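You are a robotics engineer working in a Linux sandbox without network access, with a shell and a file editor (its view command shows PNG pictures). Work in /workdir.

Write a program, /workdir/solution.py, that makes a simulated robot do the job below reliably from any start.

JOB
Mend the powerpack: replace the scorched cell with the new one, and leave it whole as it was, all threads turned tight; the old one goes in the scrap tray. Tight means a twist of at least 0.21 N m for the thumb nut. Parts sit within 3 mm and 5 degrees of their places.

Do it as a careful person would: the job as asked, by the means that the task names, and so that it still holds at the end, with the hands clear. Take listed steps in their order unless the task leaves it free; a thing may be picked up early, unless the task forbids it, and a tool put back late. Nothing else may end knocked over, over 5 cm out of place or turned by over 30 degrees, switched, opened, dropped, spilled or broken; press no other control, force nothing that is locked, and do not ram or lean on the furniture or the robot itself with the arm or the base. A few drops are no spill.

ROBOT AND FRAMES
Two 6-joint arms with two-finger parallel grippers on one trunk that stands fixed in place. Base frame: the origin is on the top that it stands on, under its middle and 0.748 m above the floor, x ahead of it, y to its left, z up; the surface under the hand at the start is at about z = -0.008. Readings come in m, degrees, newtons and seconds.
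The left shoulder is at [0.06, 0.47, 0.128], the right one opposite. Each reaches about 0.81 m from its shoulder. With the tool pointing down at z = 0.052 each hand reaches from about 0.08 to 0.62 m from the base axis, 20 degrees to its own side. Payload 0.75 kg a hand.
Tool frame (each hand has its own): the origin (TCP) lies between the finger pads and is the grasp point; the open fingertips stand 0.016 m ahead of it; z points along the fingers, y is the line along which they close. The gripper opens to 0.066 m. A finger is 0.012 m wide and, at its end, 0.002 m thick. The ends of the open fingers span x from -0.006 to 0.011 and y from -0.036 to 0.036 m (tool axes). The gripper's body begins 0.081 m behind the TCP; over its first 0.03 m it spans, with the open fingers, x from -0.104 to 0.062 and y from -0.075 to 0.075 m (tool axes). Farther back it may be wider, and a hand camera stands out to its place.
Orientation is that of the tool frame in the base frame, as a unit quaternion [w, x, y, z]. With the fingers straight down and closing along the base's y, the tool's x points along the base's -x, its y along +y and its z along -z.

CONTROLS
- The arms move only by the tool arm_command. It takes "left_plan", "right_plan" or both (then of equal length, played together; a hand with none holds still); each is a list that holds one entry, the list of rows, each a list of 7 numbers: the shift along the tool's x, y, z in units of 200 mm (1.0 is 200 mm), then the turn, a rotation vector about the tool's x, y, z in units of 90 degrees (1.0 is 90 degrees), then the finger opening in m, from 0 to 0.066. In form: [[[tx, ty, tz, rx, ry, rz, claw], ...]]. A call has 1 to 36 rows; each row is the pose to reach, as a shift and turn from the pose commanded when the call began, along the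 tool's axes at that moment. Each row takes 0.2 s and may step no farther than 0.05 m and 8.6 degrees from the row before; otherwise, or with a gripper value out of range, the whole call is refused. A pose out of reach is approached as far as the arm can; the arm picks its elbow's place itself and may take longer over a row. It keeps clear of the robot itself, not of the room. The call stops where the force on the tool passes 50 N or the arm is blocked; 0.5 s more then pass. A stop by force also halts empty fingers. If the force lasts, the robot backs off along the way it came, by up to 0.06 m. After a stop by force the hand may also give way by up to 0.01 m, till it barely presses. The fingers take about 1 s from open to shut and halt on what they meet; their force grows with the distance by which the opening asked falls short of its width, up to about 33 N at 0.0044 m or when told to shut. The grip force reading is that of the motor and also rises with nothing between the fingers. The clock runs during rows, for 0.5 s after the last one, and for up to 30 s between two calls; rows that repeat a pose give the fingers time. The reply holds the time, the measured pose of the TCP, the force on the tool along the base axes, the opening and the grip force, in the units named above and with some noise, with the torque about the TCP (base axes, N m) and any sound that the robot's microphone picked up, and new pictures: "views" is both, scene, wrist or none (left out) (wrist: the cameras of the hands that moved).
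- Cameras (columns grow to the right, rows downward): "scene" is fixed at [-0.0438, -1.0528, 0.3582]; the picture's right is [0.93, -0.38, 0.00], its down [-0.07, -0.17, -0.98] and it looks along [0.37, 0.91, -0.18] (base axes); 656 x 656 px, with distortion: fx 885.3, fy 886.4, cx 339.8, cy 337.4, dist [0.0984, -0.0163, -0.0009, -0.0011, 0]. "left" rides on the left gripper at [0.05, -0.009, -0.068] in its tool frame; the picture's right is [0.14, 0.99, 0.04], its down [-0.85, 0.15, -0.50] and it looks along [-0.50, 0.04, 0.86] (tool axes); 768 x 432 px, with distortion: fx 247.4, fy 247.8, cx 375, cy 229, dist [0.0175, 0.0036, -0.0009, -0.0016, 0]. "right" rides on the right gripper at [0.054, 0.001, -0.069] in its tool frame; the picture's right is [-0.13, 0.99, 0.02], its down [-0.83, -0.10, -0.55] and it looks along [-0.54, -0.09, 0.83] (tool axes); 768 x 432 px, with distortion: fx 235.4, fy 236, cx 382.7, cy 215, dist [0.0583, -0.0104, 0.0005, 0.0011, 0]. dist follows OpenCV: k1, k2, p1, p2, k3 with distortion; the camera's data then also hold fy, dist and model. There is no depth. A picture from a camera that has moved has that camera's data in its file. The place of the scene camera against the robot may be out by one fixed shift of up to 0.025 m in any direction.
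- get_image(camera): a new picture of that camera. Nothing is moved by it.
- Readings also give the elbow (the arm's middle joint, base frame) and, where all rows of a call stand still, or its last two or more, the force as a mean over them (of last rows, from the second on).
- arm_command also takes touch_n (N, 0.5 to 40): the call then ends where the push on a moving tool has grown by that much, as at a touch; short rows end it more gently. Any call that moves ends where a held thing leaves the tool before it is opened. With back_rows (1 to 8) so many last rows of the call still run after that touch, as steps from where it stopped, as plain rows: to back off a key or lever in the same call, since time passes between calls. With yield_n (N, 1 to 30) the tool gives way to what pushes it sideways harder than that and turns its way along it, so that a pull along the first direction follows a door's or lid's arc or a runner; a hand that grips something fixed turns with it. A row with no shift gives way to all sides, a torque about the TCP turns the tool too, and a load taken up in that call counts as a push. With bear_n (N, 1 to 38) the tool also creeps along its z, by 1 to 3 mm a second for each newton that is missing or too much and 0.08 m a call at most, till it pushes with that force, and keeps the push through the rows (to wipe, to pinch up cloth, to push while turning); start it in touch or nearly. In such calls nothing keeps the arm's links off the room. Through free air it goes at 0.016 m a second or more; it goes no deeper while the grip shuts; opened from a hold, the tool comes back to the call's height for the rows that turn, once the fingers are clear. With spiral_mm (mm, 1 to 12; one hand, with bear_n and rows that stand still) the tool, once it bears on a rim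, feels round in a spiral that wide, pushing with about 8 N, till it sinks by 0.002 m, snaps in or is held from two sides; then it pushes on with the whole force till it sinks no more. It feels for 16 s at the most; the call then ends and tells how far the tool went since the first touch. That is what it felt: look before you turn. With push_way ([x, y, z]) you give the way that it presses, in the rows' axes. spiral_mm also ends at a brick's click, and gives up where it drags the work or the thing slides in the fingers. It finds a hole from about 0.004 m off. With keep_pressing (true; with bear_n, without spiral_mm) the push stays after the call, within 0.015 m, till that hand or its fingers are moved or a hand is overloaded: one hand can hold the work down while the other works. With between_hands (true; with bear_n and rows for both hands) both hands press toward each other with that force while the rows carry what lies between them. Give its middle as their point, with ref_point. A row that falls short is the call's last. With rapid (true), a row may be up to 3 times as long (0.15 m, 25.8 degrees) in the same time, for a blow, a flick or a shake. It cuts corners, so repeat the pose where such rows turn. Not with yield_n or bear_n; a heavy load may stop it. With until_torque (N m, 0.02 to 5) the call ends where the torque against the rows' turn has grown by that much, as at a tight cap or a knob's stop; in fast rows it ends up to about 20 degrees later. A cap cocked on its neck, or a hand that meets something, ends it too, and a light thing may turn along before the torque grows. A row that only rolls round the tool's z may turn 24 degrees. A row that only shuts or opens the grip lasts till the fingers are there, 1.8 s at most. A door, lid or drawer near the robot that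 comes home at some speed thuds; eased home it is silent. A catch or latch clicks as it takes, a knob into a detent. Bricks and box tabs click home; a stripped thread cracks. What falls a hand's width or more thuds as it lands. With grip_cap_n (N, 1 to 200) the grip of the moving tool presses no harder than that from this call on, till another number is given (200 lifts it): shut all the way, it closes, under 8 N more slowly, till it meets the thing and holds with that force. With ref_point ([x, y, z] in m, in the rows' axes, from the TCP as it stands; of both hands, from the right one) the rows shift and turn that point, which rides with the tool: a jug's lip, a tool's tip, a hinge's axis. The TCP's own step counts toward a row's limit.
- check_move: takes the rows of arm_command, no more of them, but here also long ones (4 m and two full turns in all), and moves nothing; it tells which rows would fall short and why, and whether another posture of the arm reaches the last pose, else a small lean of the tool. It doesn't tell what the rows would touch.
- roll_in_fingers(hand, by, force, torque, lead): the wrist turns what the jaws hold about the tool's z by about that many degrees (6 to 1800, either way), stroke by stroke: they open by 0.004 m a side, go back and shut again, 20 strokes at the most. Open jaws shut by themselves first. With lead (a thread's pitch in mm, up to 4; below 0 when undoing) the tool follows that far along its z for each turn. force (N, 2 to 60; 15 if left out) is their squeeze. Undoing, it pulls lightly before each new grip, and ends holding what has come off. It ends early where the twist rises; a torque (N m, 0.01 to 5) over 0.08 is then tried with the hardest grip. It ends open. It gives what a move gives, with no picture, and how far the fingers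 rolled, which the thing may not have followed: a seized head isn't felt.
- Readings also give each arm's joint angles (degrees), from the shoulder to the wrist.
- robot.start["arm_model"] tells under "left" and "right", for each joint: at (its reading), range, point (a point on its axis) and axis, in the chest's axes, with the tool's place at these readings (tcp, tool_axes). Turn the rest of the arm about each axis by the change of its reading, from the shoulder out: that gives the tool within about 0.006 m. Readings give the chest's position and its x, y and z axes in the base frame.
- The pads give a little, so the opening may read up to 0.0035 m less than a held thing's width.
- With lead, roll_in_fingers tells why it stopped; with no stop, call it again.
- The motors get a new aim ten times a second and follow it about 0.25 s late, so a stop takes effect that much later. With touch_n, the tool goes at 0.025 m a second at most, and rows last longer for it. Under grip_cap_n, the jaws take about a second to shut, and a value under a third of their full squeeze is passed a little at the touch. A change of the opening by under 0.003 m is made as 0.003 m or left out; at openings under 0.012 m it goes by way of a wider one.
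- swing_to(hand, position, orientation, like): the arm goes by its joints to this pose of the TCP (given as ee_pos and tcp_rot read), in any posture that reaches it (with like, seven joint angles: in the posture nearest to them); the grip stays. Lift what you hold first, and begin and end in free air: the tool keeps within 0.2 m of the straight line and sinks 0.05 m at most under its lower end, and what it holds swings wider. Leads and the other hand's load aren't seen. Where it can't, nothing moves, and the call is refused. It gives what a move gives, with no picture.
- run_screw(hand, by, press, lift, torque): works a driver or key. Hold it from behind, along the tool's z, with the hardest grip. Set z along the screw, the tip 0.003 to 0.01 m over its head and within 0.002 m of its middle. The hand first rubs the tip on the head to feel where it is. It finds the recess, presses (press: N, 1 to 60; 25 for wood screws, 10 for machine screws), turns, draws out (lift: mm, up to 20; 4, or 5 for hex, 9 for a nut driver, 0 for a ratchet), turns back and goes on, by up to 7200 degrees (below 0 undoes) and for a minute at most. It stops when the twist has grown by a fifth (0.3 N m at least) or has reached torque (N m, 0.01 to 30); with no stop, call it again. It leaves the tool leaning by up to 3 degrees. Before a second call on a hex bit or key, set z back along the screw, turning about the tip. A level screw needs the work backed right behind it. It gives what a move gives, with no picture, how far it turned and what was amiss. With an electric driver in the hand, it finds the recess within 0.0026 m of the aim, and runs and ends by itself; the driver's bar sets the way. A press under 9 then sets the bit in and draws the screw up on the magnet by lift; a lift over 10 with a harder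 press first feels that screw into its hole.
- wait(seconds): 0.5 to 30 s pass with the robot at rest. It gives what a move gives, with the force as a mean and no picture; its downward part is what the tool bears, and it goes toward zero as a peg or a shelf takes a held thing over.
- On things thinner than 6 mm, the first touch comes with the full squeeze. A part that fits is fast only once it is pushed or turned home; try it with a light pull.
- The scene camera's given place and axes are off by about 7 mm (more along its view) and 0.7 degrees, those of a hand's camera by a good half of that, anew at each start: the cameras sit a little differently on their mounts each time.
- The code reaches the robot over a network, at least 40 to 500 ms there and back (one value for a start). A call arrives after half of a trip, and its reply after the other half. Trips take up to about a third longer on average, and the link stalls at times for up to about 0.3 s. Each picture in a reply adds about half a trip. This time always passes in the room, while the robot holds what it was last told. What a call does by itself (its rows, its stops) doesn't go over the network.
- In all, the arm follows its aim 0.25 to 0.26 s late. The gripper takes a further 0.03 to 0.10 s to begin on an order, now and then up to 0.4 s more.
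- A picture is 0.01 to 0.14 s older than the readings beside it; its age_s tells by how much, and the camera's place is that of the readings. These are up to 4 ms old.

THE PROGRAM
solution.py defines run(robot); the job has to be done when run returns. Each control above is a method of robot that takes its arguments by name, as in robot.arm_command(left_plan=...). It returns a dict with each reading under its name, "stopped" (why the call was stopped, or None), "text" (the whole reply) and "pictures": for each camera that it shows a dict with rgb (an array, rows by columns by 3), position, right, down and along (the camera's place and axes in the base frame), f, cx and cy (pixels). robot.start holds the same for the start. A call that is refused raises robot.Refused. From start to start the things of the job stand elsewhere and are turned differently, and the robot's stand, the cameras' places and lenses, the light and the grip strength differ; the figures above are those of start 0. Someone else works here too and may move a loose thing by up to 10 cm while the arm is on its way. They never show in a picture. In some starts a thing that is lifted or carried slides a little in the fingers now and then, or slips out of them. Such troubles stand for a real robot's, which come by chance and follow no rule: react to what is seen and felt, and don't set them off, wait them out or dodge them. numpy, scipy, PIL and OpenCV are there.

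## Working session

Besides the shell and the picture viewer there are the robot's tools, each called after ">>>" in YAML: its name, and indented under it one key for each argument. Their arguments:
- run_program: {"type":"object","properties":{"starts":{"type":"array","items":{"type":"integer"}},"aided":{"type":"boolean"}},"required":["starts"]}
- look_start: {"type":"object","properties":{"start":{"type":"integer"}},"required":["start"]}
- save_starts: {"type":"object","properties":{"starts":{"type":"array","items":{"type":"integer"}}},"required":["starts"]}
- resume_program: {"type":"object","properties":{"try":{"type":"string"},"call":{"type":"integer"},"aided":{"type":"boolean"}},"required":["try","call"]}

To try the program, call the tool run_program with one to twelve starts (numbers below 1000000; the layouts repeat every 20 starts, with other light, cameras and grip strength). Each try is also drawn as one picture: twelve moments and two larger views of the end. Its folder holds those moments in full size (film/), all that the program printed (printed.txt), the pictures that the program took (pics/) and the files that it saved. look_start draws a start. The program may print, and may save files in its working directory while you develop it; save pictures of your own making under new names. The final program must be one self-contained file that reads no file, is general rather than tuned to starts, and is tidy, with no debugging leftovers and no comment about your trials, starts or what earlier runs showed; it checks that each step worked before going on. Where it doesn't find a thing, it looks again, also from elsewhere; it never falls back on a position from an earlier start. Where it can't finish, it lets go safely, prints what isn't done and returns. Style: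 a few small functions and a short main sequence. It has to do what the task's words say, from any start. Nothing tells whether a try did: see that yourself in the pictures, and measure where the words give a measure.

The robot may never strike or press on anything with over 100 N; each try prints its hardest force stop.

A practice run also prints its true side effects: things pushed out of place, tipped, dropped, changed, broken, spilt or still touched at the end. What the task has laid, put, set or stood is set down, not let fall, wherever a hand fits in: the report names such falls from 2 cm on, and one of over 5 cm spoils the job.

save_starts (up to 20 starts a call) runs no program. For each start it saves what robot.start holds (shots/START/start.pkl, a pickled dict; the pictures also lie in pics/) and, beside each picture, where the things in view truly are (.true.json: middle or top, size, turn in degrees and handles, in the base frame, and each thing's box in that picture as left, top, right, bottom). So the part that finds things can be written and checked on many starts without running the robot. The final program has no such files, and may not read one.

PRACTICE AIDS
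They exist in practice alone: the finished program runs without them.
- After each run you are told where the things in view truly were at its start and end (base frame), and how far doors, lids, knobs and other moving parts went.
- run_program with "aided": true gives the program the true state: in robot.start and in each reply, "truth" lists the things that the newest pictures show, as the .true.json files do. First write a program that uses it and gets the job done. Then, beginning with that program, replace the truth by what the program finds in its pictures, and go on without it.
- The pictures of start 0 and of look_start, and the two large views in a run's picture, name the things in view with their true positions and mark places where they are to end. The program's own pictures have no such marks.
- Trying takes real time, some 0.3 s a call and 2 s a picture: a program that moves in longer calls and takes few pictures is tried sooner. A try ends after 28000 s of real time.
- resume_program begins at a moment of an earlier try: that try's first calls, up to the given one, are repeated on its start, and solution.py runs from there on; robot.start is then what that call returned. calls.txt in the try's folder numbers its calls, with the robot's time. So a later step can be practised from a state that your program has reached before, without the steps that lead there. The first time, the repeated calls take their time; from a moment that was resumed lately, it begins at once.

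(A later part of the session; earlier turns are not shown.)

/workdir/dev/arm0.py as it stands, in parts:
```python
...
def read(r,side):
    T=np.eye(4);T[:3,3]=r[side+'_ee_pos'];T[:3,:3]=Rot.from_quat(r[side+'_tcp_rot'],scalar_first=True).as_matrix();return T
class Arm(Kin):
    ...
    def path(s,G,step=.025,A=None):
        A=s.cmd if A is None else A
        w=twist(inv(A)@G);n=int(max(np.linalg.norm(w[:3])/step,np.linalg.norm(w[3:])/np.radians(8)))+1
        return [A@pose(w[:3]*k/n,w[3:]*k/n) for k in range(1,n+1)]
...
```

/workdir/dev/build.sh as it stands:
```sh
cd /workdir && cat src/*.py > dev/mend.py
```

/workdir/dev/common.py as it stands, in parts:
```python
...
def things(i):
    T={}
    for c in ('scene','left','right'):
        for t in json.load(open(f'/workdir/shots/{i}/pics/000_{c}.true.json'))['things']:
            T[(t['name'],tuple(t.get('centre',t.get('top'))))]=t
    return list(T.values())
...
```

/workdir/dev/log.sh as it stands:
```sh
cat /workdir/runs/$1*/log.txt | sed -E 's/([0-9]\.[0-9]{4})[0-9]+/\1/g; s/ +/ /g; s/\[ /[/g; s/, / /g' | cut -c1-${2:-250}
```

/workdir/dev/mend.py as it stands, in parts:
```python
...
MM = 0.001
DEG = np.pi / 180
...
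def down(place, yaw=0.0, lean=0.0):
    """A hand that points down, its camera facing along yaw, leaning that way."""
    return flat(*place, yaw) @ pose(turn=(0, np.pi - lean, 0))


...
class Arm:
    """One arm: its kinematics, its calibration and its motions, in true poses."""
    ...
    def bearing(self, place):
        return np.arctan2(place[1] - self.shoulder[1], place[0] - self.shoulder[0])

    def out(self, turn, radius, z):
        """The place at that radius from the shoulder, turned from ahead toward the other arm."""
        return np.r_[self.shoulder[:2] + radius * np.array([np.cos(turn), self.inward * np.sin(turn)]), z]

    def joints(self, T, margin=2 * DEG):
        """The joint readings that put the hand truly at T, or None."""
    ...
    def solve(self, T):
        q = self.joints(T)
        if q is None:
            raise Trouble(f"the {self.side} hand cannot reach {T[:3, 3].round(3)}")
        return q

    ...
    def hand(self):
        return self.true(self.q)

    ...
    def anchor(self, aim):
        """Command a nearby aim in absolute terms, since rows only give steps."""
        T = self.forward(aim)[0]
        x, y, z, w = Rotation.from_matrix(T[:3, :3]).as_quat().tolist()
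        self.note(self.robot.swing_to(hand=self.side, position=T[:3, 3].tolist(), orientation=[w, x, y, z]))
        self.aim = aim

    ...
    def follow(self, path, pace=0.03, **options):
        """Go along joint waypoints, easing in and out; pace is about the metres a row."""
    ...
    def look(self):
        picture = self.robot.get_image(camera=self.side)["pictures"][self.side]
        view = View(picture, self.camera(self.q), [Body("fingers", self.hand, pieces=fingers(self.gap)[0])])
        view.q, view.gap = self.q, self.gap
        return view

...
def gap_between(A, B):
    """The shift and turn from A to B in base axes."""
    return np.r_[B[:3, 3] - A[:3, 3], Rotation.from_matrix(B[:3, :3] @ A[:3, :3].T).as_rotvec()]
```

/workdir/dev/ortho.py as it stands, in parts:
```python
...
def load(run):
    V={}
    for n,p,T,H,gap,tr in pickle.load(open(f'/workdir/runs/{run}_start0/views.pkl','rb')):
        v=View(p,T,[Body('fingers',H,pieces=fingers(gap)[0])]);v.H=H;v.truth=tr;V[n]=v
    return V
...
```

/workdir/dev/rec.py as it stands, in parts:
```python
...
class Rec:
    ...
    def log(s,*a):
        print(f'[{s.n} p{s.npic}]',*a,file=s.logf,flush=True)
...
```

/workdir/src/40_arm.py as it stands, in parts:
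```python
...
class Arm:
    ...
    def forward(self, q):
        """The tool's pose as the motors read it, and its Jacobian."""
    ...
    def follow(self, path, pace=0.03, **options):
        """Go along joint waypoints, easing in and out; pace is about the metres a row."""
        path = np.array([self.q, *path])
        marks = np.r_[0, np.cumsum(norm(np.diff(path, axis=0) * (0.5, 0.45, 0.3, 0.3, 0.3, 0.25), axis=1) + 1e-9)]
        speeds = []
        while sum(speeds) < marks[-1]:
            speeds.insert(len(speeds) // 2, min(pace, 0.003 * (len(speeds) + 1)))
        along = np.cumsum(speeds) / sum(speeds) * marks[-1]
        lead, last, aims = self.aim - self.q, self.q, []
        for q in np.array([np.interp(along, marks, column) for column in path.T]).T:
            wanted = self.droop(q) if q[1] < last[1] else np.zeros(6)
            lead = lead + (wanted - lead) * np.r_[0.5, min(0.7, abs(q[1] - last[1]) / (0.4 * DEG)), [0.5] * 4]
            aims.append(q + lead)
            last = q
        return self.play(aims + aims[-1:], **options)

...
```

```bash
cd /workdir/dev && python3 -c "
from common import *
for t in things(0):print(t)
for i in range(20):
    T=things(i);s=''
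    for t in T:
        if any(k in t['name'] for k in('nut','hood','handle')):continue
        c=t.get('centre',t.get('top'));s+=' %s(%.2f,%.2f,%d)'%(t['name'].split()[-1][:5],c[0],c[1],t.get('yaw',0))
    print(i,s)
"; ls ../runs/003_start1 ../runs/003_start1/pics | head -40; ls ../runs/013_start0
```

```text
{'name': 'powerpack base', 'centre': [0.36, 0.121, 0.056], 'size': [0.22, 0.072, 0.13], 'yaw': -78.0, 'tilt': 0, 'foot_top_z': [-0.008, 0.121], 'box': [439, 21, 653, 165]}
{'name': 'cell', 'centre': [0.404, -0.053, 0.024], 'size': [0.018, 0.018, 0.065], 'yaw': 66.0, 'tilt': 0, 'foot_top_z': [-0.008, 0.057], 'box': [392, 151, 409, 181]}
{'name': 'pack hood', 'centre': [0.36, 0.121, 0.051], 'size': [0.212, 0.056, 0.099], 'yaw': -78.0, 'tilt': 0, 'foot_top_z': [0.002, 0.101], 'box': [445, 17, 778, 185]}
{'name': 'carrying handle', 'centre': [0.36, 0.121, 0.118], 'size': [0.208, 0.024, 0.034], 'yaw': -78.0, 'tilt': 0, 'foot_top_z': [0.101, 0.135], 'box': [477, 43, 782, 174]}
{'name': 'thumb nut', 'centre': [0.341, 0.207, 0.117], 'size': [0.029, 0.029, 0.017], 'yaw': -78.0, 'tilt': 0, 'foot_top_z': [0.109, 0.126], 'box': [734, 48, 784, 94]}
{'name': 'thumb nut', 'centre': [0.379, 0.035, 0.117], 'size': [0.029, 0.029, 0.017], 'yaw': -78.0, 'tilt': 0, 'foot_top_z': [0.109, 0.126], 'box': [485, 143, 526, 178]}
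{'name': 'pack scrap', 'top': [0.503, -0.176, -0.005], 'size': [0.134, 0.089], 'yaw': -84.0}
{'name': 'mug', 'centre': [0.134, -0.137, 0.039], 'size': [0.116, 0.078, 0.095], 'yaw': 141.0, 'tilt': 0, 'foot_top_z': [-0.008, 0.087], 'handles': [[0.092, -0.104, 0.047]]}
{'name': 'scrap tray', 'centre': [0.503, -0.176, 0.006], 'size': [0.14, 0.095, 0.029], 'yaw': -84.0, 'tilt': 0, 'foot_top_z': [-0.008, 0.021], 'box': [276, 193, 378, 264]}
{'name': 'leaflet', 'centre': [0.62, 0.21, 0.118], 'size': [0.402, 0.184, 0.254], 'yaw': -72.0, 'tilt': 0, 'foot_top_z': [-0.008, 0.245], 'box': [434, 154, 784, 443]}
0  base(0.36,0.12,-78) cell(0.40,-0.05,66) scrap(0.50,-0.18,-84) mug(0.13,-0.14,141) tray(0.50,-0.18,-84) leafl(0.62,0.21,-72)
1  base(0.18,0.02,-90) cell(0.35,-0.13,-136) scrap(0.34,0.03,-36) tray(0.34,0.03,-36) leafl(0.56,0.12,-80) mug(0.10,-0.24,159)
2  base(0.26,0.17,-61) cell(0.17,0.05,-28) scrap(0.39,-0.04,-27)
3  base(0.29,0.14,-103) cell(0.22,-0.34,164) scrap(0.32,-0.15,146) leafl(0.52,0.00,-84)
4  base(0.28,0.26,-46) cell(0.30,0.12,135) scrap(0.23,-0.03,1)
5  base(0.19,0.16,-20) cell(0.22,-0.06,176) scrap(0.33,-0.12,12) leafl(0.53,0.06,-82)
6  base(0.20,0.10,-30) cell(0.06,-0.05,154) scrap(0.18,-0.07,141) leafl(0.44,0.05,-89) tray(0.18,-0.07,141)
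7  base(0.16,0.02,-114) cell(0.32,0.11,-150) scrap(0.32,-0.16,-97) tray(0.32,-0.16,-97) leafl(0.50,0.13,-101) mug(-0.05,-0.19,-112)
8  base(0.31,0.10,-65) cell(0.20,-0.23,117) scrap(0.14,0.04,92) leafl(0.51,0.03,-92) tray(0.14,0.04,92)
9  base(0.36,0.07,-145) scrap(0.40,-0.16,-121) tray(0.40,-0.16,-121) leafl(0.60,0.11,-87) mug(0.04,-0.21,-131)
10  base(0.25,0.07,-140) cell(0.21,-0.12,169) scrap(0.22,-0.21,-92) leafl(0.47,0.01,-97) tray(0.22,-0.21,-92)
11  base(0.17,0.13,-126) cell(0.24,-0.13,9) scrap(0.30,-0.23,-91) tray(0.30,-0.23,-91) leafl(0.48,0.10,-101)
12  base(0.29,0.14,-10) cell(0.05,-0.29,-134) scrap(0.27,-0.02,93) tray(0.27,-0.02,93) leafl(0.56,-0.07,-88) mug(-0.02,-0.23,-170)
13  base(0.13,0.12,-102) cell(0.14,-0.07,95) scrap(0.41,-0.20,-74) leafl(0.46,0.14,-94) tray(0.41,-0.20,-74) mug(0.04,-0.24,-113)
14  base(0.40,0.13,-124) cell(0.11,0.01,-130) scrap(0.43,-0.19,-88) tray(0.43,-0.19,-88) mug(0.04,-0.18,-148) leafl(0.62,-0.08,-85)
15  base(0.30,0.04,-110) cell(0.10,-0.27,-74) scrap(0.16,0.11,-100) leafl(0.53,0.10,-89) tray(0.16,0.11,-100)
16  base(0.33,0.00,-135) cell(0.16,-0.24,-138) scrap(0.39,-0.18,-103) tray(0.39,-0.18,-103) leafl(0.60,-0.05,-93)
17  base(0.32,-0.01,-98) cell(0.07,-0.29,7) scrap(0.18,-0.03,123) tray(0.18,-0.03,123) leafl(0.58,-0.00,-96) mug(-0.02,-0.24,174)
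18  base(0.24,0.08,-30) cell(0.15,-0.20,156) scrap(0.42,-0.13,-58) tray(0.42,-0.13,-58) mug(0.02,-0.16,-138) leafl(0.59,0.08,-87)
19  base(0.41,0.09,-130) cell(0.29,0.09,145) scrap(0.40,-0.19,-65) tray(0.40,-0.19,-65) mug(0.10,-0.23,149) leafl(0.62,-0.06,-94)
../runs/003_start1:
calls.txt
film
film.png
log.pkl
pics
printed.txt
solution.py

../runs/003_start1/pics:
000_left.json
000_left.png
000_right.json
000_right.png
000_scene.json
000_scene.png
002_left.json
002_left.png
004_left.json
004_left.png
005_left.json
005_left.png
006_left.json
006_left.png
008_left.json
008_left.png
009_left.json
009_left.png
011_left.json
011_left.png
012_left.json
012_left.png
014_left.json
014_left.png
015_left.json
015_left.png
017_left.json
017_left.png
018_left.json
018_left.png
calls.pkl
calls.txt
film
film.png
log.txt
pics
printed.txt
solution.py
views.pkl
```

View /workdir/start0/pics/000_scene.png

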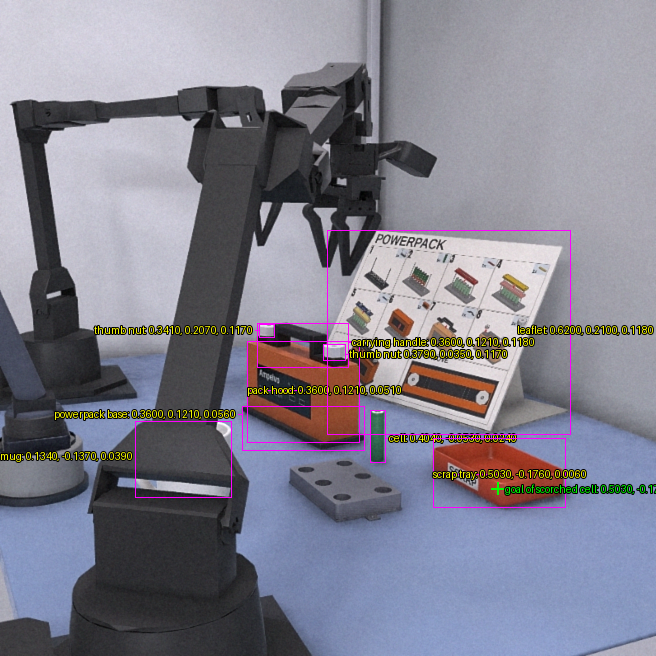

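```bash
cd /workdir && sh dev/build.sh && cat > solution.py <<'EOF'
import sys; sys.path.insert(0,'/workdir/dev')
from mend import *
from rec import *
def run(robot):
    R=Rec(robot);log=R.log
    arms=[Arm(R,s,R.start) for s in('right','left')];out=[]
    for a in arms:
        a.anchor(a.q)
        a.follow([a.solve(down(a.out(a.inward*a.bearing(a.hand[:3,3]),.3,.32),a.bearing(a.hand[:3,3]))),a.solve(down(a.out(0,.25,.3)))],.04)
    for a in arms:
        for turn in np.radians([-5,15,35,55,75]):
            G=down(a.out(turn,.36,.32),a.inward*(turn+np.pi/2),-12*DEG)
            a.follow([a.solve(G)],.04);v=a.look();out.append((a.side,v.q,v.gap,v.picture,R.last['truth']));log(gap_between(G,a.hand)/np.repeat([MM,DEG],3),a.q/DEG)
        a.follow([a.solve(down(a.out(0,.25,.3)))],.04)
    pickle.dump((R.start,out),open('survey.pkl','wb'))
EOF
python3 - <<'EOF'
import sys; sys.path.insert(0,'/workdir/dev')
from mend import *
import pickle
st=pickle.load(open('/workdir/shots/0/start.pkl','rb'))
for s in('left','right'):
    a=Arm(None,s,st);print(a.limits.T/DEG,a.points)
    for turn in np.radians([-5,75]):
        print(a.joints(down(a.out(turn,.36,.32),a.inward*(turn+np.pi/2),-12*DEG))/DEG)
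    for r,z in((.25,.3),(.3,.32),(.18,.06),(.18,.2),(.15,.06),(.15,.15),(.55,.06),(.56,.09),(.52,.19),(.48,.25)):
        q=a.joints(down(a.out(0,r,z)));print(r,z,None if q is None else (q/DEG).round(1))
EOF
```

```text
[[-175. -104.    2. -175. -105. -175.]
 [ 175.   70.  178.  175.  126.  175.]] [[0.06   0.47   0.0801]
 [0.06   0.47   0.1281]
 [0.0964 0.4475 0.431 ]
 [0.2661 0.3427 0.4463]
 [0.3509 0.2903 0.4539]
 [0.3491 0.2915 0.2542]]
[  1.56451119   3.26765701  69.0556478  -12.5667334  108.68430669
 -87.40880245]
[ 81.56451119   3.26765701  69.0556478  -12.5667334  108.68430669
 -87.40880245]
0.25 0.3 [-0.000e+00 -1.910e+01  9.590e+01  0.000e+00  1.033e+02 -1.000e-01]
0.3 0.32 [-0.000e+00 -8.900e+00  8.220e+01  0.000e+00  1.067e+02 -1.000e-01]
0.18 0.06 [-0.00e+00 -2.44e+01  1.48e+02  0.00e+00  5.64e+01 -1.00e-01]
0.18 0.2 [-0.000e+00 -3.430e+01  1.262e+02  0.000e+00  8.820e+01 -1.000e-01]
0.15 0.06 [-0.000e+00 -3.170e+01  1.528e+02  0.000e+00  5.890e+01 -1.000e-01]
0.15 0.15 [-0.000e+00 -3.980e+01  1.388e+02  0.000e+00  8.100e+01 -1.000e-01]
0.55 0.06 [-0.  44.5 53.3  0.  82.2 -0.1]
0.56 0.09 [-0.  47.  42.9  0.  90.1 -0.1]
0.52 0.19 [-0.000e+00  3.610e+01  4.350e+01  0.000e+00  1.005e+02 -1.000e-01]
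0.48 0.25 [ -0.   27.6  46.3   0.  106.2  -0. ]
[[-175. -104.    2. -175. -105. -175.]
 [ 175.   70.  178.  175.  126.  175.]] [[ 0.06   -0.47    0.0801]
 [ 0.06   -0.47    0.1281]
 [ 0.1865 -0.2936  0.3436]
 [ 0.2952 -0.142   0.4158]
 [ 0.3495 -0.0662  0.4519]
 [ 0.3479 -0.0685  0.2522]]
[  1.56531926   3.29998918  69.01247876 -12.55815745 108.68169381
 -87.41285586]
[ 81.56531926   3.29998918  69.01247876 -12.55815745 108.68169381
 -87.41285586]
0.25 0.3 [-0.000e+00 -1.910e+01  9.590e+01  0.000e+00  1.033e+02 -1.000e-01]
0.3 0.32 [-0.000e+00 -8.800e+00  8.220e+01  0.000e+00  1.067e+02 -1.000e-01]
0.18 0.06 [-0.00e+00 -2.44e+01  1.48e+02  0.00e+00  5.64e+01 -1.00e-01]
0.18 0.2 [-0.000e+00 -3.430e+01  1.261e+02  0.000e+00  8.820e+01 -1.000e-01]
0.15 0.06 [-0.000e+00 -3.160e+01  1.528e+02  0.000e+00  5.890e+01 -1.000e-01]
0.15 0.15 [-0.000e+00 -3.980e+01  1.388e+02  0.000e+00  8.100e+01 -1.000e-01]
0.55 0.06 [-0.  44.5 53.2  0.  82.3 -0.1]
0.56 0.09 [-0.  47.  42.9  0.  90.1 -0.1]
0.52 0.19 [-0.000e+00  3.620e+01  4.340e+01  0.000e+00  1.005e+02 -1.000e-01]
0.48 0.25 [ -0.   27.6  46.2   0.  106.2  -0. ]
```

>>> run_program:
  starts: [20,21,22,23,24,25,26,27,28,29]
  aided: true

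```text
start 20: the program ran to its end; ended at 66 s after 26 calls; force stops 0; side effects: none; picture: runs/024_start20/film.png
truly, at the start (base frame, m): powerpack base middle [0.36, 0.121, 0.056], turned -78.0 degrees; cell middle [0.404, -0.053, 0.024], turned 66.0 degrees; pack hood middle [0.36, 0.121, 0.051], turned -78.0 degrees; carrying handle middle [0.36, 0.121, 0.118], turned -78.0 degrees; thumb nut middle [0.341, 0.207, 0.117], turned -78.0 degrees; thumb nut middle [0.379, 0.035, 0.117], turned -78.0 degrees; pack scrap top [0.503, -0.176, -0.005], turned -84.0 degrees; mug middle [0.134, -0.137, 0.039], turned 141.0 degrees; scrap tray middle [0.503, -0.176, 0.006], turned -84.0 degrees; leaflet middle [0.62, 0.21, 0.118], turned -72.0 degrees
truly, at the end (base frame, m): powerpack base middle [0.36, 0.121, 0.056], turned -78.0 degrees; cell middle [0.404, -0.053, 0.024], turned 66.0 degrees; pack hood middle [0.36, 0.121, 0.051], turned -78.0 degrees; carrying handle middle [0.36, 0.121, 0.118], turned -78.0 degrees; thumb nut middle [0.341, 0.207, 0.117], turned -78.0 degrees; thumb nut middle [0.379, 0.035, 0.117], turned -78.0 degrees; pack scrap top [0.503, -0.176, -0.005], turned -84.0 degrees

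start 21: the program ran to its end; ended at 70 s after 26 calls; force stops 0; side effects: none; picture: runs/024_start21/film.png
truly, at the start (base frame, m): powerpack base middle [0.177, 0.019, 0.059], turned -90.0 degrees; cell middle [0.354, -0.132, 0.026], turned -136.0 degrees; pack hood middle [0.177, 0.019, 0.053], turned -90.0 degrees; carrying handle middle [0.177, 0.019, 0.122], turned -90.0 degrees; thumb nut middle [0.176, 0.11, 0.123], turned -88.0 degrees; thumb nut middle [0.177, -0.072, 0.122], turned 115.0 degrees; pack scrap top [0.336, 0.028, -0.004], turned -36.0 degrees; scrap tray middle [0.336, 0.028, 0.006], turned -36.0 degrees; leaflet middle [0.562, 0.119, 0.135], turned -80.0 degrees; mug middle [0.096, -0.243, 0.04], turned 159.0 degrees
truly, at the end (base frame, m): powerpack base middle [0.177, 0.019, 0.059], turned -90.0 degrees; cell middle [0.354, -0.132, 0.026], turned -136.0 degrees; pack hood middle [0.177, 0.019, 0.053], turned -90.0 degrees; carrying handle middle [0.177, 0.019, 0.122], turned -90.0 degrees; thumb nut middle [0.176, 0.11, 0.123], turned -88.0 degrees; thumb nut middle [0.177, -0.072, 0.122], turned 115.0 degrees; pack scrap top [0.336, 0.028, -0.004], turned -36.0 degrees; mug middle [0.096, -0.243, 0.04], turned 159.0 degrees

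start 22: the program ran to its end; ended at 55 s after 26 calls; force stops 0; side effects: none; picture: runs/024_start22/film.png
truly, at the start (base frame, m): powerpack base middle [0.257, 0.17, 0.059], turned -61.0 degrees; cell middle [0.174, 0.049, 0.026], turned -28.0 degrees; pack hood middle [0.257, 0.17, 0.054], turned -61.0 degrees; carrying handle middle [0.257, 0.17, 0.121], turned -61.0 degrees; thumb nut middle [0.214, 0.249, 0.122], turned 93.0 degrees; thumb nut middle [0.301, 0.092, 0.121], turned -61.0 degrees; pack scrap top [0.386, -0.036, -0.003], turned -27.0 degrees
truly, at the end (base frame, m): powerpack base middle [0.257, 0.17, 0.059], turned -61.0 degrees; cell middle [0.174, 0.049, 0.026], turned -28.0 degrees; pack hood middle [0.257, 0.17, 0.054], turned -61.0 degrees; carrying handle middle [0.257, 0.17, 0.121], turned -61.0 degrees; thumb nut middle [0.214, 0.249, 0.122], turned 93.0 degrees; thumb nut middle [0.301, 0.092, 0.121], turned -61.0 degrees; pack scrap top [0.386, -0.036, -0.003], turned -27.0 degrees; mug middle [0.039, -0.244, 0.041], turned -134.0 degrees

start 23: the program ran to its end; ended at 61 s after 26 calls; force stops 0; side effects: none; picture: runs/024_start23/film.png
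truly, at the start (base frame, m): powerpack base middle [0.294, 0.137, 0.058], turned -103.0 degrees; cell middle [0.22, -0.336, 0.024], turned 164.0 degrees; pack hood middle [0.294, 0.137, 0.052], turned -103.0 degrees; carrying handle middle [0.294, 0.137, 0.121], turned -103.0 degrees; thumb nut middle [0.314, 0.227, 0.121], turned -103.0 degrees; thumb nut middle [0.273, 0.048, 0.121], turned -126.0 degrees; pack scrap top [0.322, -0.155, -0.006], turned 146.0 degrees
truly, at the end (base frame, m): powerpack base middle [0.294, 0.137, 0.058], turned -103.0 degrees; cell middle [0.22, -0.336, 0.024], turned 164.0 degrees; pack hood middle [0.294, 0.137, 0.052], turned -103.0 degrees; carrying handle middle [0.294, 0.137, 0.121], turned -103.0 degrees; thumb nut middle [0.314, 0.227, 0.121], turned -103.0 degrees; thumb nut middle [0.273, 0.048, 0.121], turned -126.0 degrees; pack scrap top [0.322, -0.155, -0.006], turned 146.0 degrees; scrap tray middle [0.322, -0.155, 0.005], turned 146.0 degrees

start 24: the program ran to its end; ended at 55 s after 26 calls; force stops 0; side effects: none; picture: runs/024_start24/film.png
truly, at the start (base frame, m): powerpack base middle [0.278, 0.263, 0.057], turned -46.0 degrees; cell middle [0.297, 0.119, 0.025], turned 135.0 degrees; pack hood middle [0.278, 0.263, 0.051], turned -46.0 degrees; carrying handle middle [0.278, 0.263, 0.117], turned -46.0 degrees; thumb nut middle [0.218, 0.325, 0.117], turned 148.0 degrees; thumb nut middle [0.338, 0.2, 0.116], turned -46.0 degrees; pack scrap top [0.229, -0.027, -0.003], turned 1.0 degrees
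truly, at the end (base frame, m): powerpack base middle [0.278, 0.263, 0.057], turned -46.0 degrees; cell middle [0.297, 0.119, 0.025], turned 135.0 degrees; pack hood middle [0.278, 0.263, 0.051], turned -46.0 degrees; carrying handle middle [0.278, 0.263, 0.117], turned -46.0 degrees; thumb nut middle [0.218, 0.325, 0.117], turned 148.0 degrees; thumb nut middle [0.338, 0.2, 0.116], turned -46.0 degrees; pack scrap top [0.229, -0.027, -0.003], turned 1.0 degrees

start 25: the program ran to its end; ended at 57 s after 26 calls; force stops 0; side effects: none; picture: runs/024_start25/film.png
truly, at the start (base frame, m): powerpack base middle [0.187, 0.163, 0.063], turned -20.0 degrees; pack hood middle [0.187, 0.163, 0.058], turned -20.0 degrees; carrying handle middle [0.187, 0.163, 0.127], turned -20.0 degrees; thumb nut middle [0.102, 0.195, 0.126], turned -20.0 degrees; thumb nut middle [0.273, 0.131, 0.128], turned -80.0 degrees; pack scrap top [0.33, -0.115, 0.0], turned 12.0 degrees
truly, at the end (base frame, m): powerpack base middle [0.187, 0.163, 0.063], turned -20.0 degrees; cell middle [0.219, -0.055, 0.03], turned 176.0 degrees; pack hood middle [0.187, 0.163, 0.058], turned -20.0 degrees; carrying handle middle [0.187, 0.163, 0.127], turned -20.0 degrees; thumb nut middle [0.102, 0.195, 0.126], turned -20.0 degrees; thumb nut middle [0.273, 0.131, 0.128], turned -80.0 degrees; pack scrap top [0.33, -0.115, 0.0], turned 12.0 degrees

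start 26: the program crashed; ended at 6 s after 4 calls; force stops 0; side effects: none; picture: runs/024_start26/film.png
truly, at the start (base frame, m): powerpack base middle [0.205, 0.097, 0.063], turned -30.0 degrees; cell middle [0.061, -0.053, 0.03], turned 154.0 degrees; pack hood middle [0.205, 0.097, 0.057], turned -30.0 degrees; carrying handle middle [0.205, 0.097, 0.124], turned -30.0 degrees; thumb nut middle [0.128, 0.14, 0.125], turned 70.0 degrees; thumb nut middle [0.282, 0.053, 0.123], turned -30.0 degrees; leaflet middle [0.444, 0.046, 0.123], turned -89.0 degrees
truly, at the end (base frame, m): powerpack base middle [0.205, 0.097, 0.063], turned -30.0 degrees; cell middle [0.061, -0.053, 0.03], turned 154.0 degrees; pack hood middle [0.205, 0.097, 0.057], turned -30.0 degrees; carrying handle middle [0.205, 0.097, 0.124], turned -30.0 degrees; thumb nut middle [0.128, 0.14, 0.125], turned 70.0 degrees; thumb nut middle [0.282, 0.053, 0.123], turned -30.0 degrees; leaflet middle [0.444, 0.046, 0.123], turned -89.0 degrees
Traceback (most recent call last):
  File "solution.py", line 9, in run
    a.follow([a.solve(down(a.out(a.inward*a.bearing(a.hand[:3,3]),.3,.32),a.bearing(a.hand[:3,3]))),a.solve(down(a.out(0,.25,.3)))],.04)
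    ~~~~~~~~^^^^^^^^^^^^^^^^^^^^^^^^^^^^^^^^^^^^^^^^^^^^^^^^^^^^^^^^^^^^^^^^^^^^^^^^^^^^^^^^^^^^^^^^^^^^^^^^^^^^^^^^^^^^^^^^^^^^^^^^^^^^
  File "/workdir/dev/mend.py", line 438, in follow
    return self.play(aims + aims[-1:], **options)
           ~~~~~~~~~^^^^^^^^^^^^^^^^^^^^^^^^^^^^^
  File "/workdir/dev/mend.py", line 397, in play
    self.note(self.robot.arm_command(**{self.side + "_plan": plan}, **options))
              ~~~~~~~~~~~~~~~~~~~~~~^^^^^^^^^^^^^^^^^^^^^^^^^^^^^^^^^^^^^^^^^^
  File "/workdir/dev/rec.py", line 12, in call
    try: r=getattr(s.r,name)(**k)
           ~~~~~~~~~~~~~~~~~^^^^^
Refused: row 7 steps farther than a row can; nothing moved

start 27: the program ran to its end; ended at 71 s after 26 calls; force stops 0; side effects: none; picture: runs/024_start27/film.png
truly, at the start (base frame, m): powerpack base middle [0.162, 0.022, 0.061], turned -114.0 degrees; cell middle [0.318, 0.108, 0.029], turned -150.0 degrees; pack hood middle [0.162, 0.022, 0.056], turned -114.0 degrees; carrying handle middle [0.162, 0.022, 0.122], turned -114.0 degrees; thumb nut middle [0.198, 0.101, 0.123], turned -108.0 degrees; thumb nut middle [0.126, -0.058, 0.122], turned 68.0 degrees; pack scrap top [0.324, -0.158, 0.001], turned -97.0 degrees; leaflet middle [0.501, 0.13, 0.122], turned -101.0 degrees; scrap tray middle [0.324, -0.158, 0.011], turned -97.0 degrees
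truly, at the end (base frame, m): powerpack base middle [0.162, 0.022, 0.061], turned -114.0 degrees; pack hood middle [0.162, 0.022, 0.056], turned -114.0 degrees; carrying handle middle [0.162, 0.022, 0.122], turned -114.0 degrees; thumb nut middle [0.198, 0.101, 0.123], turned -108.0 degrees; thumb nut middle [0.126, -0.058, 0.122], turned 68.0 degrees; pack scrap top [0.324, -0.158, 0.001], turned -97.0 degrees; scrap tray middle [0.324, -0.158, 0.011], turned -97.0 degrees; leaflet middle [0.501, 0.13, 0.122], turned -101.0 degrees

start 28: the program ran to its end; ended at 66 s after 27 calls; force stops 0; side effects: none; picture: runs/024_start28/film.png
truly, at the start (base frame, m): powerpack base middle [0.308, 0.099, 0.063], turned -65.0 degrees; cell middle [0.202, -0.23, 0.028], turned 117.0 degrees; pack hood middle [0.308, 0.099, 0.057], turned -65.0 degrees; carrying handle middle [0.308, 0.099, 0.128], turned -65.0 degrees; thumb nut middle [0.269, 0.184, 0.128], turned -139.0 degrees; thumb nut middle [0.348, 0.013, 0.129], turned -85.0 degrees; pack scrap top [0.141, 0.039, -0.003], turned 92.0 degrees; leaflet middle [0.506, 0.027, 0.118], turned -92.0 degrees; scrap tray middle [0.141, 0.039, 0.008], turned 92.0 degrees; mug middle [-0.046, -0.174, 0.041], turned -179.0 degrees
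truly, at the end (base frame, m): powerpack base middle [0.308, 0.099, 0.063], turned -65.0 degrees; cell middle [0.202, -0.23, 0.028], turned 117.0 degrees; pack hood middle [0.308, 0.099, 0.057], turned -65.0 degrees; carrying handle middle [0.308, 0.099, 0.128], turned -65.0 degrees; thumb nut middle [0.269, 0.184, 0.128], turned -139.0 degrees; thumb nut middle [0.348, 0.013, 0.129], turned -85.0 degrees; pack scrap top [0.141, 0.039, -0.003], turned 92.0 degrees

start 29: the program ran to its end; ended at 60 s after 26 calls; force stops 0; side effects: none; picture: runs/024_start29/film.png
truly, at the start (base frame, m): powerpack base middle [0.363, 0.071, 0.065], turned -145.0 degrees; cell middle [0.201, 0.047, 0.032], turned 156.0 degrees; pack hood middle [0.363, 0.071, 0.06], turned -145.0 degrees; carrying handle middle [0.363, 0.071, 0.127], turned -145.0 degrees; thumb nut middle [0.436, 0.122, 0.128], turned 170.0 degrees; thumb nut middle [0.291, 0.02, 0.126], turned -145.0 degrees; pack scrap top [0.404, -0.156, 0.004], turned -121.0 degrees; scrap tray middle [0.404, -0.156, 0.015], turned -121.0 degrees; leaflet middle [0.604, 0.111, 0.141], turned -87.0 degrees; mug middle [0.043, -0.214, 0.047], turned -131.0 degrees
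truly, at the end (base frame, m): powerpack base middle [0.363, 0.071, 0.065], turned -145.0 degrees; cell middle [0.201, 0.047, 0.032], turned 156.0 degrees; pack hood middle [0.363, 0.071, 0.06], turned -145.0 degrees; carrying handle middle [0.363, 0.071, 0.127], turned -145.0 degrees; thumb nut middle [0.436, 0.122, 0.128], turned 170.0 degrees; thumb nut middle [0.291, 0.02, 0.126], turned -145.0 degrees; pack scrap top [0.404, -0.156, 0.004], turned -121.0 degrees; scrap tray middle [0.404, -0.156, 0.015], turned -121.0 degrees
```

```bash
cd /workdir && python3 - <<'EOF'
s=open('src/40_arm.py').read()
old=s[s.index("        path = np.array([self.q, *path])"):s.index("        speeds = []")]
new='''        path = np.vstack([np.linspace(a, b, 8) for a, b in zip([self.q, *path], path)])
        steps = np.array([self.forward(a)[1] @ (b - a) for a, b in zip(path, path[1:])])
        marks = np.r_[0, np.cumsum(np.maximum(norm(steps[:, :3], axis=1), 0.32 * norm(steps[:, 3:], axis=1)) + 1e-9)]
'''
s=s.replace(old,new).replace("min(0.7, abs(q[1]","min(0.6, abs(q[1]")
open('src/40_arm.py','w').write(s)
EOF
sh dev/build.sh; sed -i 's/,\.04)/,.035)/g' solution.py
```

```text
(no output)
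```

>>> run_program:
  starts: [26,30,31,32,33,34,35,36,37,38,39]
  aided: true

```text
start 26: the program ran to its end; ended at 60 s after 26 calls; force stops 0; side effects: none; picture: runs/025_start26/film.png
truly, at the start (base frame, m): powerpack base middle [0.205, 0.097, 0.063], turned -30.0 degrees; cell middle [0.061, -0.053, 0.03], turned 154.0 degrees; pack hood middle [0.205, 0.097, 0.057], turned -30.0 degrees; carrying handle middle [0.205, 0.097, 0.124], turned -30.0 degrees; thumb nut middle [0.128, 0.14, 0.125], turned 70.0 degrees; thumb nut middle [0.282, 0.053, 0.123], turned -30.0 degrees; leaflet middle [0.444, 0.046, 0.123], turned -89.0 degrees
truly, at the end (base frame, m): powerpack base middle [0.205, 0.097, 0.063], turned -30.0 degrees; cell middle [0.061, -0.053, 0.03], turned 154.0 degrees; pack hood middle [0.205, 0.097, 0.057], turned -30.0 degrees; carrying handle middle [0.205, 0.097, 0.124], turned -30.0 degrees; thumb nut middle [0.128, 0.14, 0.125], turned 70.0 degrees; thumb nut middle [0.282, 0.053, 0.123], turned -30.0 degrees; pack scrap top [0.184, -0.071, 0.001], turned 141.0 degrees

start 30: the program ran to its end; ended at 59 s after 26 calls; force stops 0; side effects: none; picture: runs/025_start30/film.png
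truly, at the start (base frame, m): powerpack base middle [0.252, 0.075, 0.067], turned -140.0 degrees; cell middle [0.209, -0.116, 0.032], turned 169.0 degrees; pack hood middle [0.252, 0.075, 0.061], turned -140.0 degrees; carrying handle middle [0.252, 0.075, 0.132], turned -140.0 degrees; thumb nut middle [0.324, 0.136, 0.132], turned -140.0 degrees; thumb nut middle [0.179, 0.014, 0.132], turned -140.0 degrees; pack scrap top [0.22, -0.213, 0.001], turned -92.0 degrees; leaflet middle [0.468, 0.008, 0.125], turned -97.0 degrees; scrap tray middle [0.22, -0.213, 0.012], turned -92.0 degrees
truly, at the end (base frame, m): powerpack base middle [0.252, 0.075, 0.067], turned -140.0 degrees; cell middle [0.209, -0.116, 0.032], turned 169.0 degrees; pack hood middle [0.252, 0.075, 0.061], turned -140.0 degrees; carrying handle middle [0.252, 0.075, 0.132], turned -140.0 degrees; thumb nut middle [0.324, 0.136, 0.132], turned -140.0 degrees; thumb nut middle [0.179, 0.014, 0.132], turned -140.0 degrees; pack scrap top [0.22, -0.213, 0.001], turned -92.0 degrees; scrap tray middle [0.22, -0.213, 0.012], turned -92.0 degrees

start 31: the program ran to its end; ended at 60 s after 26 calls; force stops 0; side effects: none; picture: runs/025_start31/film.png
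truly, at the start (base frame, m): powerpack base middle [0.173, 0.128, 0.054], turned -126.0 degrees; cell middle [0.236, -0.13, 0.023], turned 9.0 degrees; pack hood middle [0.173, 0.128, 0.049], turned -126.0 degrees; carrying handle middle [0.173, 0.128, 0.112], turned -126.0 degrees; thumb nut middle [0.223, 0.195, 0.113], turned 4.0 degrees; thumb nut middle [0.124, 0.061, 0.111], turned -126.0 degrees; pack scrap top [0.299, -0.233, -0.004], turned -91.0 degrees; scrap tray middle [0.299, -0.233, 0.007], turned -91.0 degrees; leaflet middle [0.484, 0.096, 0.116], turned -101.0 degrees
truly, at the end (base frame, m): powerpack base middle [0.173, 0.128, 0.054], turned -126.0 degrees; cell middle [0.236, -0.13, 0.023], turned 9.0 degrees; pack hood middle [0.173, 0.128, 0.049], turned -126.0 degrees; carrying handle middle [0.173, 0.128, 0.112], turned -126.0 degrees; thumb nut middle [0.223, 0.195, 0.113], turned 4.0 degrees; thumb nut middle [0.124, 0.061, 0.111], turned -126.0 degrees; pack scrap top [0.299, -0.233, -0.004], turned -91.0 degrees; scrap tray middle [0.299, -0.233, 0.007], turned -91.0 degrees

start 32: the program ran to its end; ended at 58 s after 26 calls; force stops 0; side effects: none; picture: runs/025_start32/film.png
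truly, at the start (base frame, m): powerpack base middle [0.292, 0.136, 0.059], turned -10.0 degrees; cell middle [0.054, -0.295, 0.025], turned -134.0 degrees; pack hood middle [0.292, 0.136, 0.053], turned -10.0 degrees; carrying handle middle [0.292, 0.136, 0.124], turned -10.0 degrees; thumb nut middle [0.2, 0.152, 0.123], turned -10.0 degrees; thumb nut middle [0.384, 0.12, 0.123], turned -10.0 degrees; pack scrap top [0.265, -0.021, -0.006], turned 93.0 degrees; scrap tray middle [0.265, -0.021, 0.005], turned 93.0 degrees; leaflet middle [0.557, -0.067, 0.114], turned -88.0 degrees; mug middle [-0.023, -0.229, 0.038], turned -170.0 degrees
truly, at the end (base frame, m): powerpack base middle [0.292, 0.136, 0.059], turned -10.0 degrees; cell middle [0.054, -0.295, 0.025], turned -134.0 degrees; pack hood middle [0.292, 0.136, 0.053], turned -10.0 degrees; carrying handle middle [0.292, 0.136, 0.124], turned -10.0 degrees; thumb nut middle [0.2, 0.152, 0.123], turned -10.0 degrees; thumb nut middle [0.384, 0.12, 0.123], turned -10.0 degrees; pack scrap top [0.265, -0.021, -0.006], turned 93.0 degrees

start 33: the program ran to its end; ended at 58 s after 26 calls; force stops 0; side effects: none; picture: runs/025_start33/film.png
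truly, at the start (base frame, m): powerpack base middle [0.128, 0.121, 0.053], turned -102.0 degrees; cell middle [0.145, -0.073, 0.022], turned 95.0 degrees; pack hood middle [0.128, 0.121, 0.048], turned -102.0 degrees; carrying handle middle [0.128, 0.121, 0.111], turned -102.0 degrees; thumb nut middle [0.145, 0.203, 0.11], turned -102.0 degrees; thumb nut middle [0.111, 0.04, 0.11], turned -102.0 degrees; pack scrap top [0.412, -0.201, -0.005], turned -74.0 degrees; leaflet middle [0.456, 0.143, 0.123], turned -94.0 degrees; scrap tray middle [0.412, -0.201, 0.006], turned -74.0 degrees; mug middle [0.042, -0.241, 0.039], turned -113.0 degrees
truly, at the end (base frame, m): powerpack base middle [0.128, 0.121, 0.053], turned -102.0 degrees; cell middle [0.145, -0.073, 0.022], turned 95.0 degrees; pack hood middle [0.128, 0.121, 0.048], turned -102.0 degrees; carrying handle middle [0.128, 0.121, 0.111], turned -102.0 degrees; thumb nut middle [0.145, 0.203, 0.11], turned -102.0 degrees; thumb nut middle [0.111, 0.04, 0.11], turned -102.0 degrees; pack scrap top [0.412, -0.201, -0.005], turned -74.0 degrees; scrap tray middle [0.412, -0.201, 0.006], turned -74.0 degrees; leaflet middle [0.456, 0.143, 0.123], turned -94.0 degrees; mug middle [0.042, -0.241, 0.039], turned -113.0 degrees

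start 34: the program ran to its end; ended at 64 s after 26 calls; force stops 0; side effects: none; picture: runs/025_start34/film.png
truly, at the start (base frame, m): powerpack base middle [0.397, 0.13, 0.06], turned -124.0 degrees; cell middle [0.109, 0.007, 0.028], turned -130.0 degrees; pack hood middle [0.397, 0.13, 0.055], turned -124.0 degrees; carrying handle middle [0.397, 0.13, 0.121], turned -124.0 degrees; thumb nut middle [0.446, 0.202, 0.121], turned 27.0 degrees; thumb nut middle [0.349, 0.057, 0.12], turned -124.0 degrees; pack scrap top [0.427, -0.186, 0.0], turned -88.0 degrees; scrap tray middle [0.427, -0.186, 0.01], turned -88.0 degrees; mug middle [0.041, -0.177, 0.044], turned -148.0 degrees; leaflet middle [0.616, -0.078, 0.125], turned -85.0 degrees
truly, at the end (base frame, m): powerpack base middle [0.397, 0.13, 0.06], turned -124.0 degrees; cell middle [0.109, 0.007, 0.028], turned -130.0 degrees; pack hood middle [0.397, 0.13, 0.055], turned -124.0 degrees; carrying handle middle [0.397, 0.13, 0.121], turned -124.0 degrees; thumb nut middle [0.446, 0.202, 0.121], turned 27.0 degrees; thumb nut middle [0.349, 0.057, 0.12], turned -124.0 degrees; pack scrap top [0.427, -0.186, 0.0], turned -88.0 degrees; scrap tray middle [0.427, -0.186, 0.01], turned -88.0 degrees

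start 35: the program ran to its end; ended at 63 s after 26 calls; force stops 0; side effects: none; picture: runs/025_start35/film.png
truly, at the start (base frame, m): powerpack base middle [0.297, 0.04, 0.059], turned -110.0 degrees; cell middle [0.099, -0.273, 0.028], turned -74.0 degrees; pack hood middle [0.297, 0.04, 0.053], turned -110.0 degrees; carrying handle middle [0.297, 0.04, 0.117], turned -110.0 degrees; thumb nut middle [0.325, 0.12, 0.119], turned -79.0 degrees; thumb nut middle [0.268, -0.04, 0.118], turned 139.0 degrees; pack scrap top [0.156, 0.11, 0.0], turned -100.0 degrees; leaflet middle [0.53, 0.097, 0.134], turned -89.0 degrees; scrap tray middle [0.156, 0.11, 0.01], turned -100.0 degrees
truly, at the end (base frame, m): powerpack base middle [0.297, 0.04, 0.059], turned -110.0 degrees; cell middle [0.099, -0.273, 0.028], turned -74.0 degrees; pack hood middle [0.297, 0.04, 0.053], turned -110.0 degrees; carrying handle middle [0.297, 0.04, 0.117], turned -110.0 degrees; thumb nut middle [0.325, 0.12, 0.119], turned -79.0 degrees; thumb nut middle [0.268, -0.04, 0.118], turned 139.0 degrees; pack scrap top [0.156, 0.11, 0.0], turned -100.0 degrees

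start 36: the program ran to its end; ended at 58 s after 26 calls; force stops 0; side effects: none; picture: runs/025_start36/film.png
truly, at the start (base frame, m): powerpack base middle [0.328, 0.003, 0.057], turned -135.0 degrees; cell middle [0.157, -0.241, 0.025], turned -138.0 degrees; pack hood middle [0.328, 0.003, 0.052], turned -135.0 degrees; carrying handle middle [0.328, 0.003, 0.119], turned -135.0 degrees; thumb nut middle [0.391, 0.066, 0.12], turned 166.0 degrees; thumb nut middle [0.265, -0.06, 0.12], turned -171.0 degrees; pack scrap top [0.388, -0.176, -0.005], turned -103.0 degrees; scrap tray middle [0.388, -0.176, 0.006], turned -103.0 degrees; leaflet middle [0.605, -0.048, 0.118], turned -93.0 degrees
truly, at the end (base frame, m): powerpack base middle [0.328, 0.003, 0.057], turned -135.0 degrees; cell middle [0.157, -0.241, 0.025], turned -138.0 degrees; pack hood middle [0.328, 0.003, 0.052], turned -135.0 degrees; carrying handle middle [0.328, 0.003, 0.119], turned -135.0 degrees; thumb nut middle [0.391, 0.066, 0.12], turned 166.0 degrees; thumb nut middle [0.265, -0.06, 0.12], turned -171.0 degrees; pack scrap top [0.388, -0.176, -0.005], turned -103.0 degrees; scrap tray middle [0.388, -0.176, 0.006], turned -103.0 degrees; mug middle [0.006, -0.263, 0.039], turned -175.0 degrees

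start 37: the program ran to its end; ended at 66 s after 26 calls; force stops 0; side effects: none; picture: runs/025_start37/film.png
truly, at the start (base frame, m): powerpack base middle [0.316, -0.011, 0.06], turned -98.0 degrees; cell middle [0.073, -0.294, 0.025], turned 7.0 degrees; pack hood middle [0.316, -0.011, 0.054], turned -98.0 degrees; carrying handle middle [0.316, -0.011, 0.126], turned -98.0 degrees; thumb nut middle [0.328, 0.083, 0.127], turned 132.0 degrees; thumb nut middle [0.303, -0.104, 0.125], turned -98.0 degrees; scrap tray middle [0.177, -0.03, 0.005], turned 123.0 degrees; leaflet middle [0.579, -0.003, 0.121], turned -96.0 degrees; mug middle [-0.016, -0.24, 0.038], turned 174.0 degrees
truly, at the end (base frame, m): powerpack base middle [0.316, -0.011, 0.06], turned -98.0 degrees; cell middle [0.073, -0.294, 0.025], turned 7.0 degrees; pack hood middle [0.316, -0.011, 0.054], turned -98.0 degrees; carrying handle middle [0.316, -0.011, 0.126], turned -98.0 degrees; thumb nut middle [0.328, 0.083, 0.127], turned 132.0 degrees; thumb nut middle [0.303, -0.104, 0.125], turned -98.0 degrees; pack scrap top [0.177, -0.03, -0.006], turned 123.0 degrees

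start 38: the program ran to its end; ended at 62 s after 26 calls; force stops 0; side effects: none; picture: runs/025_start38/film.png
truly, at the start (base frame, m): powerpack base middle [0.243, 0.078, 0.062], turned -30.0 degrees; cell middle [0.146, -0.199, 0.03], turned 156.0 degrees; pack hood middle [0.243, 0.078, 0.057], turned -30.0 degrees; carrying handle middle [0.243, 0.078, 0.122], turned -30.0 degrees; thumb nut middle [0.168, 0.121, 0.122], turned -158.0 degrees; thumb nut middle [0.319, 0.035, 0.122], turned -30.0 degrees; pack scrap top [0.422, -0.133, 0.002], turned -58.0 degrees; scrap tray middle [0.422, -0.133, 0.012], turned -58.0 degrees; leaflet middle [0.591, 0.076, 0.134], turned -87.0 degrees; mug middle [0.024, -0.163, 0.046], turned -138.0 degrees
truly, at the end (base frame, m): powerpack base middle [0.243, 0.078, 0.062], turned -30.0 degrees; cell middle [0.146, -0.199, 0.03], turned 156.0 degrees; pack hood middle [0.243, 0.078, 0.057], turned -30.0 degrees; carrying handle middle [0.243, 0.078, 0.122], turned -30.0 degrees; thumb nut middle [0.168, 0.121, 0.122], turned -158.0 degrees; thumb nut middle [0.319, 0.035, 0.122], turned -30.0 degrees; pack scrap top [0.422, -0.133, 0.002], turned -58.0 degrees

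start 39: the program ran to its end; ended at 59 s after 26 calls; force stops 0; side effects: none; picture: runs/025_start39/film.png
truly, at the start (base frame, m): powerpack base middle [0.405, 0.089, 0.063], turned -130.0 degrees; cell middle [0.295, 0.086, 0.032], turned 145.0 degrees; pack hood middle [0.405, 0.089, 0.058], turned -130.0 degrees; carrying handle middle [0.405, 0.089, 0.123], turned -130.0 degrees; thumb nut middle [0.46, 0.155, 0.125], turned -138.0 degrees; thumb nut middle [0.35, 0.022, 0.124], turned 157.0 degrees; pack scrap top [0.403, -0.188, 0.004], turned -65.0 degrees; scrap tray middle [0.403, -0.188, 0.015], turned -65.0 degrees; leaflet middle [0.624, -0.061, 0.14], turned -94.0 degrees; mug middle [0.095, -0.23, 0.047], turned 149.0 degrees
truly, at the end (base frame, m): powerpack base middle [0.405, 0.089, 0.063], turned -130.0 degrees; cell middle [0.295, 0.086, 0.032], turned 145.0 degrees; pack hood middle [0.405, 0.089, 0.058], turned -130.0 degrees; carrying handle middle [0.405, 0.089, 0.123], turned -130.0 degrees; thumb nut middle [0.46, 0.155, 0.125], turned -138.0 degrees; thumb nut middle [0.35, 0.022, 0.124], turned 157.0 degrees; pack scrap top [0.403, -0.188, 0.004], turned -65.0 degrees; mug middle [0.095, -0.23, 0.047], turned 149.0 degrees; scrap tray middle [0.403, -0.188, 0.015], turned -65.0 degrees
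```

```bash
cd /workdir/dev && cat > sv.py <<'EOF'
import glob,pickle,cv2,numpy as np
np.set_printoptions(precision=3,suppress=True,linewidth=190)
def survey(i):
    st,out=pickle.load(open(sorted(glob.glob(f'/workdir/runs/02[45]_start{20+i}/survey.pkl'))[-1],'rb'))
    T={}
    for t in st['truth']+[t for o in out for t in o[4]]:T[t['name']]=t
    return st,out,T
def montage(ims,cols,w=384,path='/tmp/a.png'):
    ims=[np.dstack([i]*3) if i.ndim==2 else i for i in ims]
    ims=[cv2.resize(np.clip(i,0,255).astype('uint8'),(w,w*ims[0].shape[0]//ims[0].shape[1]),interpolation=cv2.INTER_AREA) for i in ims]
    while len(ims)%cols:ims.append(ims[0]*0)
    cv2.imwrite(path,np.vstack([np.hstack(ims[k:k+cols]) for k in range(0,len(ims),cols)])[:,:,::-1])
EOF
python3 -c "
from sv import *
ims=[]
for i in (0,15,19):
    st,out,T=survey(i);ims+=[o[3]['rgb'] for o in out]
montage(ims,5)
print(T.keys())
"; sh log.sh 025_start39
```

```text
dict_keys(['powerpack base', 'cell', 'pack hood', 'carrying handle', 'thumb nut', 'pack scrap', 'scrap tray', 'leaflet', 'mug'])
[1 p0] swing_to head pan tilt: [-6.1 54.7]
[2 p0] arm_command head pan tilt: [-6.1 54.7]
[3 p0] swing_to head pan tilt: [-6.1 54.7]
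[4 p0] arm_command head pan tilt: [-6.1 54.7]
[5 p0] arm_command head pan tilt: [-6.1 54.7]
[6 p1] [-0.95 0.08 -4.57 0.05 0.67 -0.5 ] [1.56 3.34 69.9 -12.46 108.54 -86.86]
[7 p1] arm_command head pan tilt: [-6.1 54.7]
[8 p2] [0.01 -0.41 -4.74 -0.2 0.9 -0.31] [21.44 3.64 69.54 -12.4 108.77 -87.21]
[9 p2] arm_command head pan tilt: [-6.1 54.7]
[10 p3] [1.21 -1.49 -3.67 -0.37 0.75 -0.14] [41.16 3.63 69.33 -12.34 108.8 -87.65]
[11 p3] arm_command head pan tilt: [-6.1 54.7]
[12 p4] [-0.71 -2.21 -0.31 -0.16 0.09 -0.05] [61.51 2.91 69.58 -12.55 108.68 -87.43]
[13 p4] arm_command head pan tilt: [-6.1 54.7]
[14 p5] [-0.17 -2.63 -0.29 -0.16 -0.06 -0.02] [81.59 2.81 69.72 -12.64 108.62 -87.38]
[15 p5] arm_command head pan tilt: [-6.1 54.7]
[16 p5] arm_command head pan tilt: [-6.1 54.7]
[17 p6] [-0.25 0.88 -4.6 0.09 0.68 0.24] [1.46 3.43 69.8 -12.61 108.47 -87.25]
[18 p6] arm_command head pan tilt: [-6.1 54.7]
[19 p7] [1.6 1.38 -5.34 0.22 0.74 0.29] [21.23 3.73 69.56 -12.47 108.48 -87.39]
[20 p7] arm_command head pan tilt: [-6.1 54.7]
[21 p8] [0.6 0.13 -2.44 0.04 0.19 0.12] [41.43 3.33 69.46 -12.44 108.39 -87.32]
[22 p8] arm_command head pan tilt: [-6.1 54.7]
[23 p9] [0.83 0.42 -1.36 0.13 0.19 0.26] [61.36 3.38 69.19 -12.45 108.66 -87.31]
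[24 p9] arm_command head pan tilt: [-6.1 54.7]
[25 p10] [0.35 0.16 0.58 0.2 0.12 0.17] [81.45 3.48 68.67 -12.49 109.07 -87.41]
[26 p10] arm_command head pan tilt: [-6.1 54.7]
```

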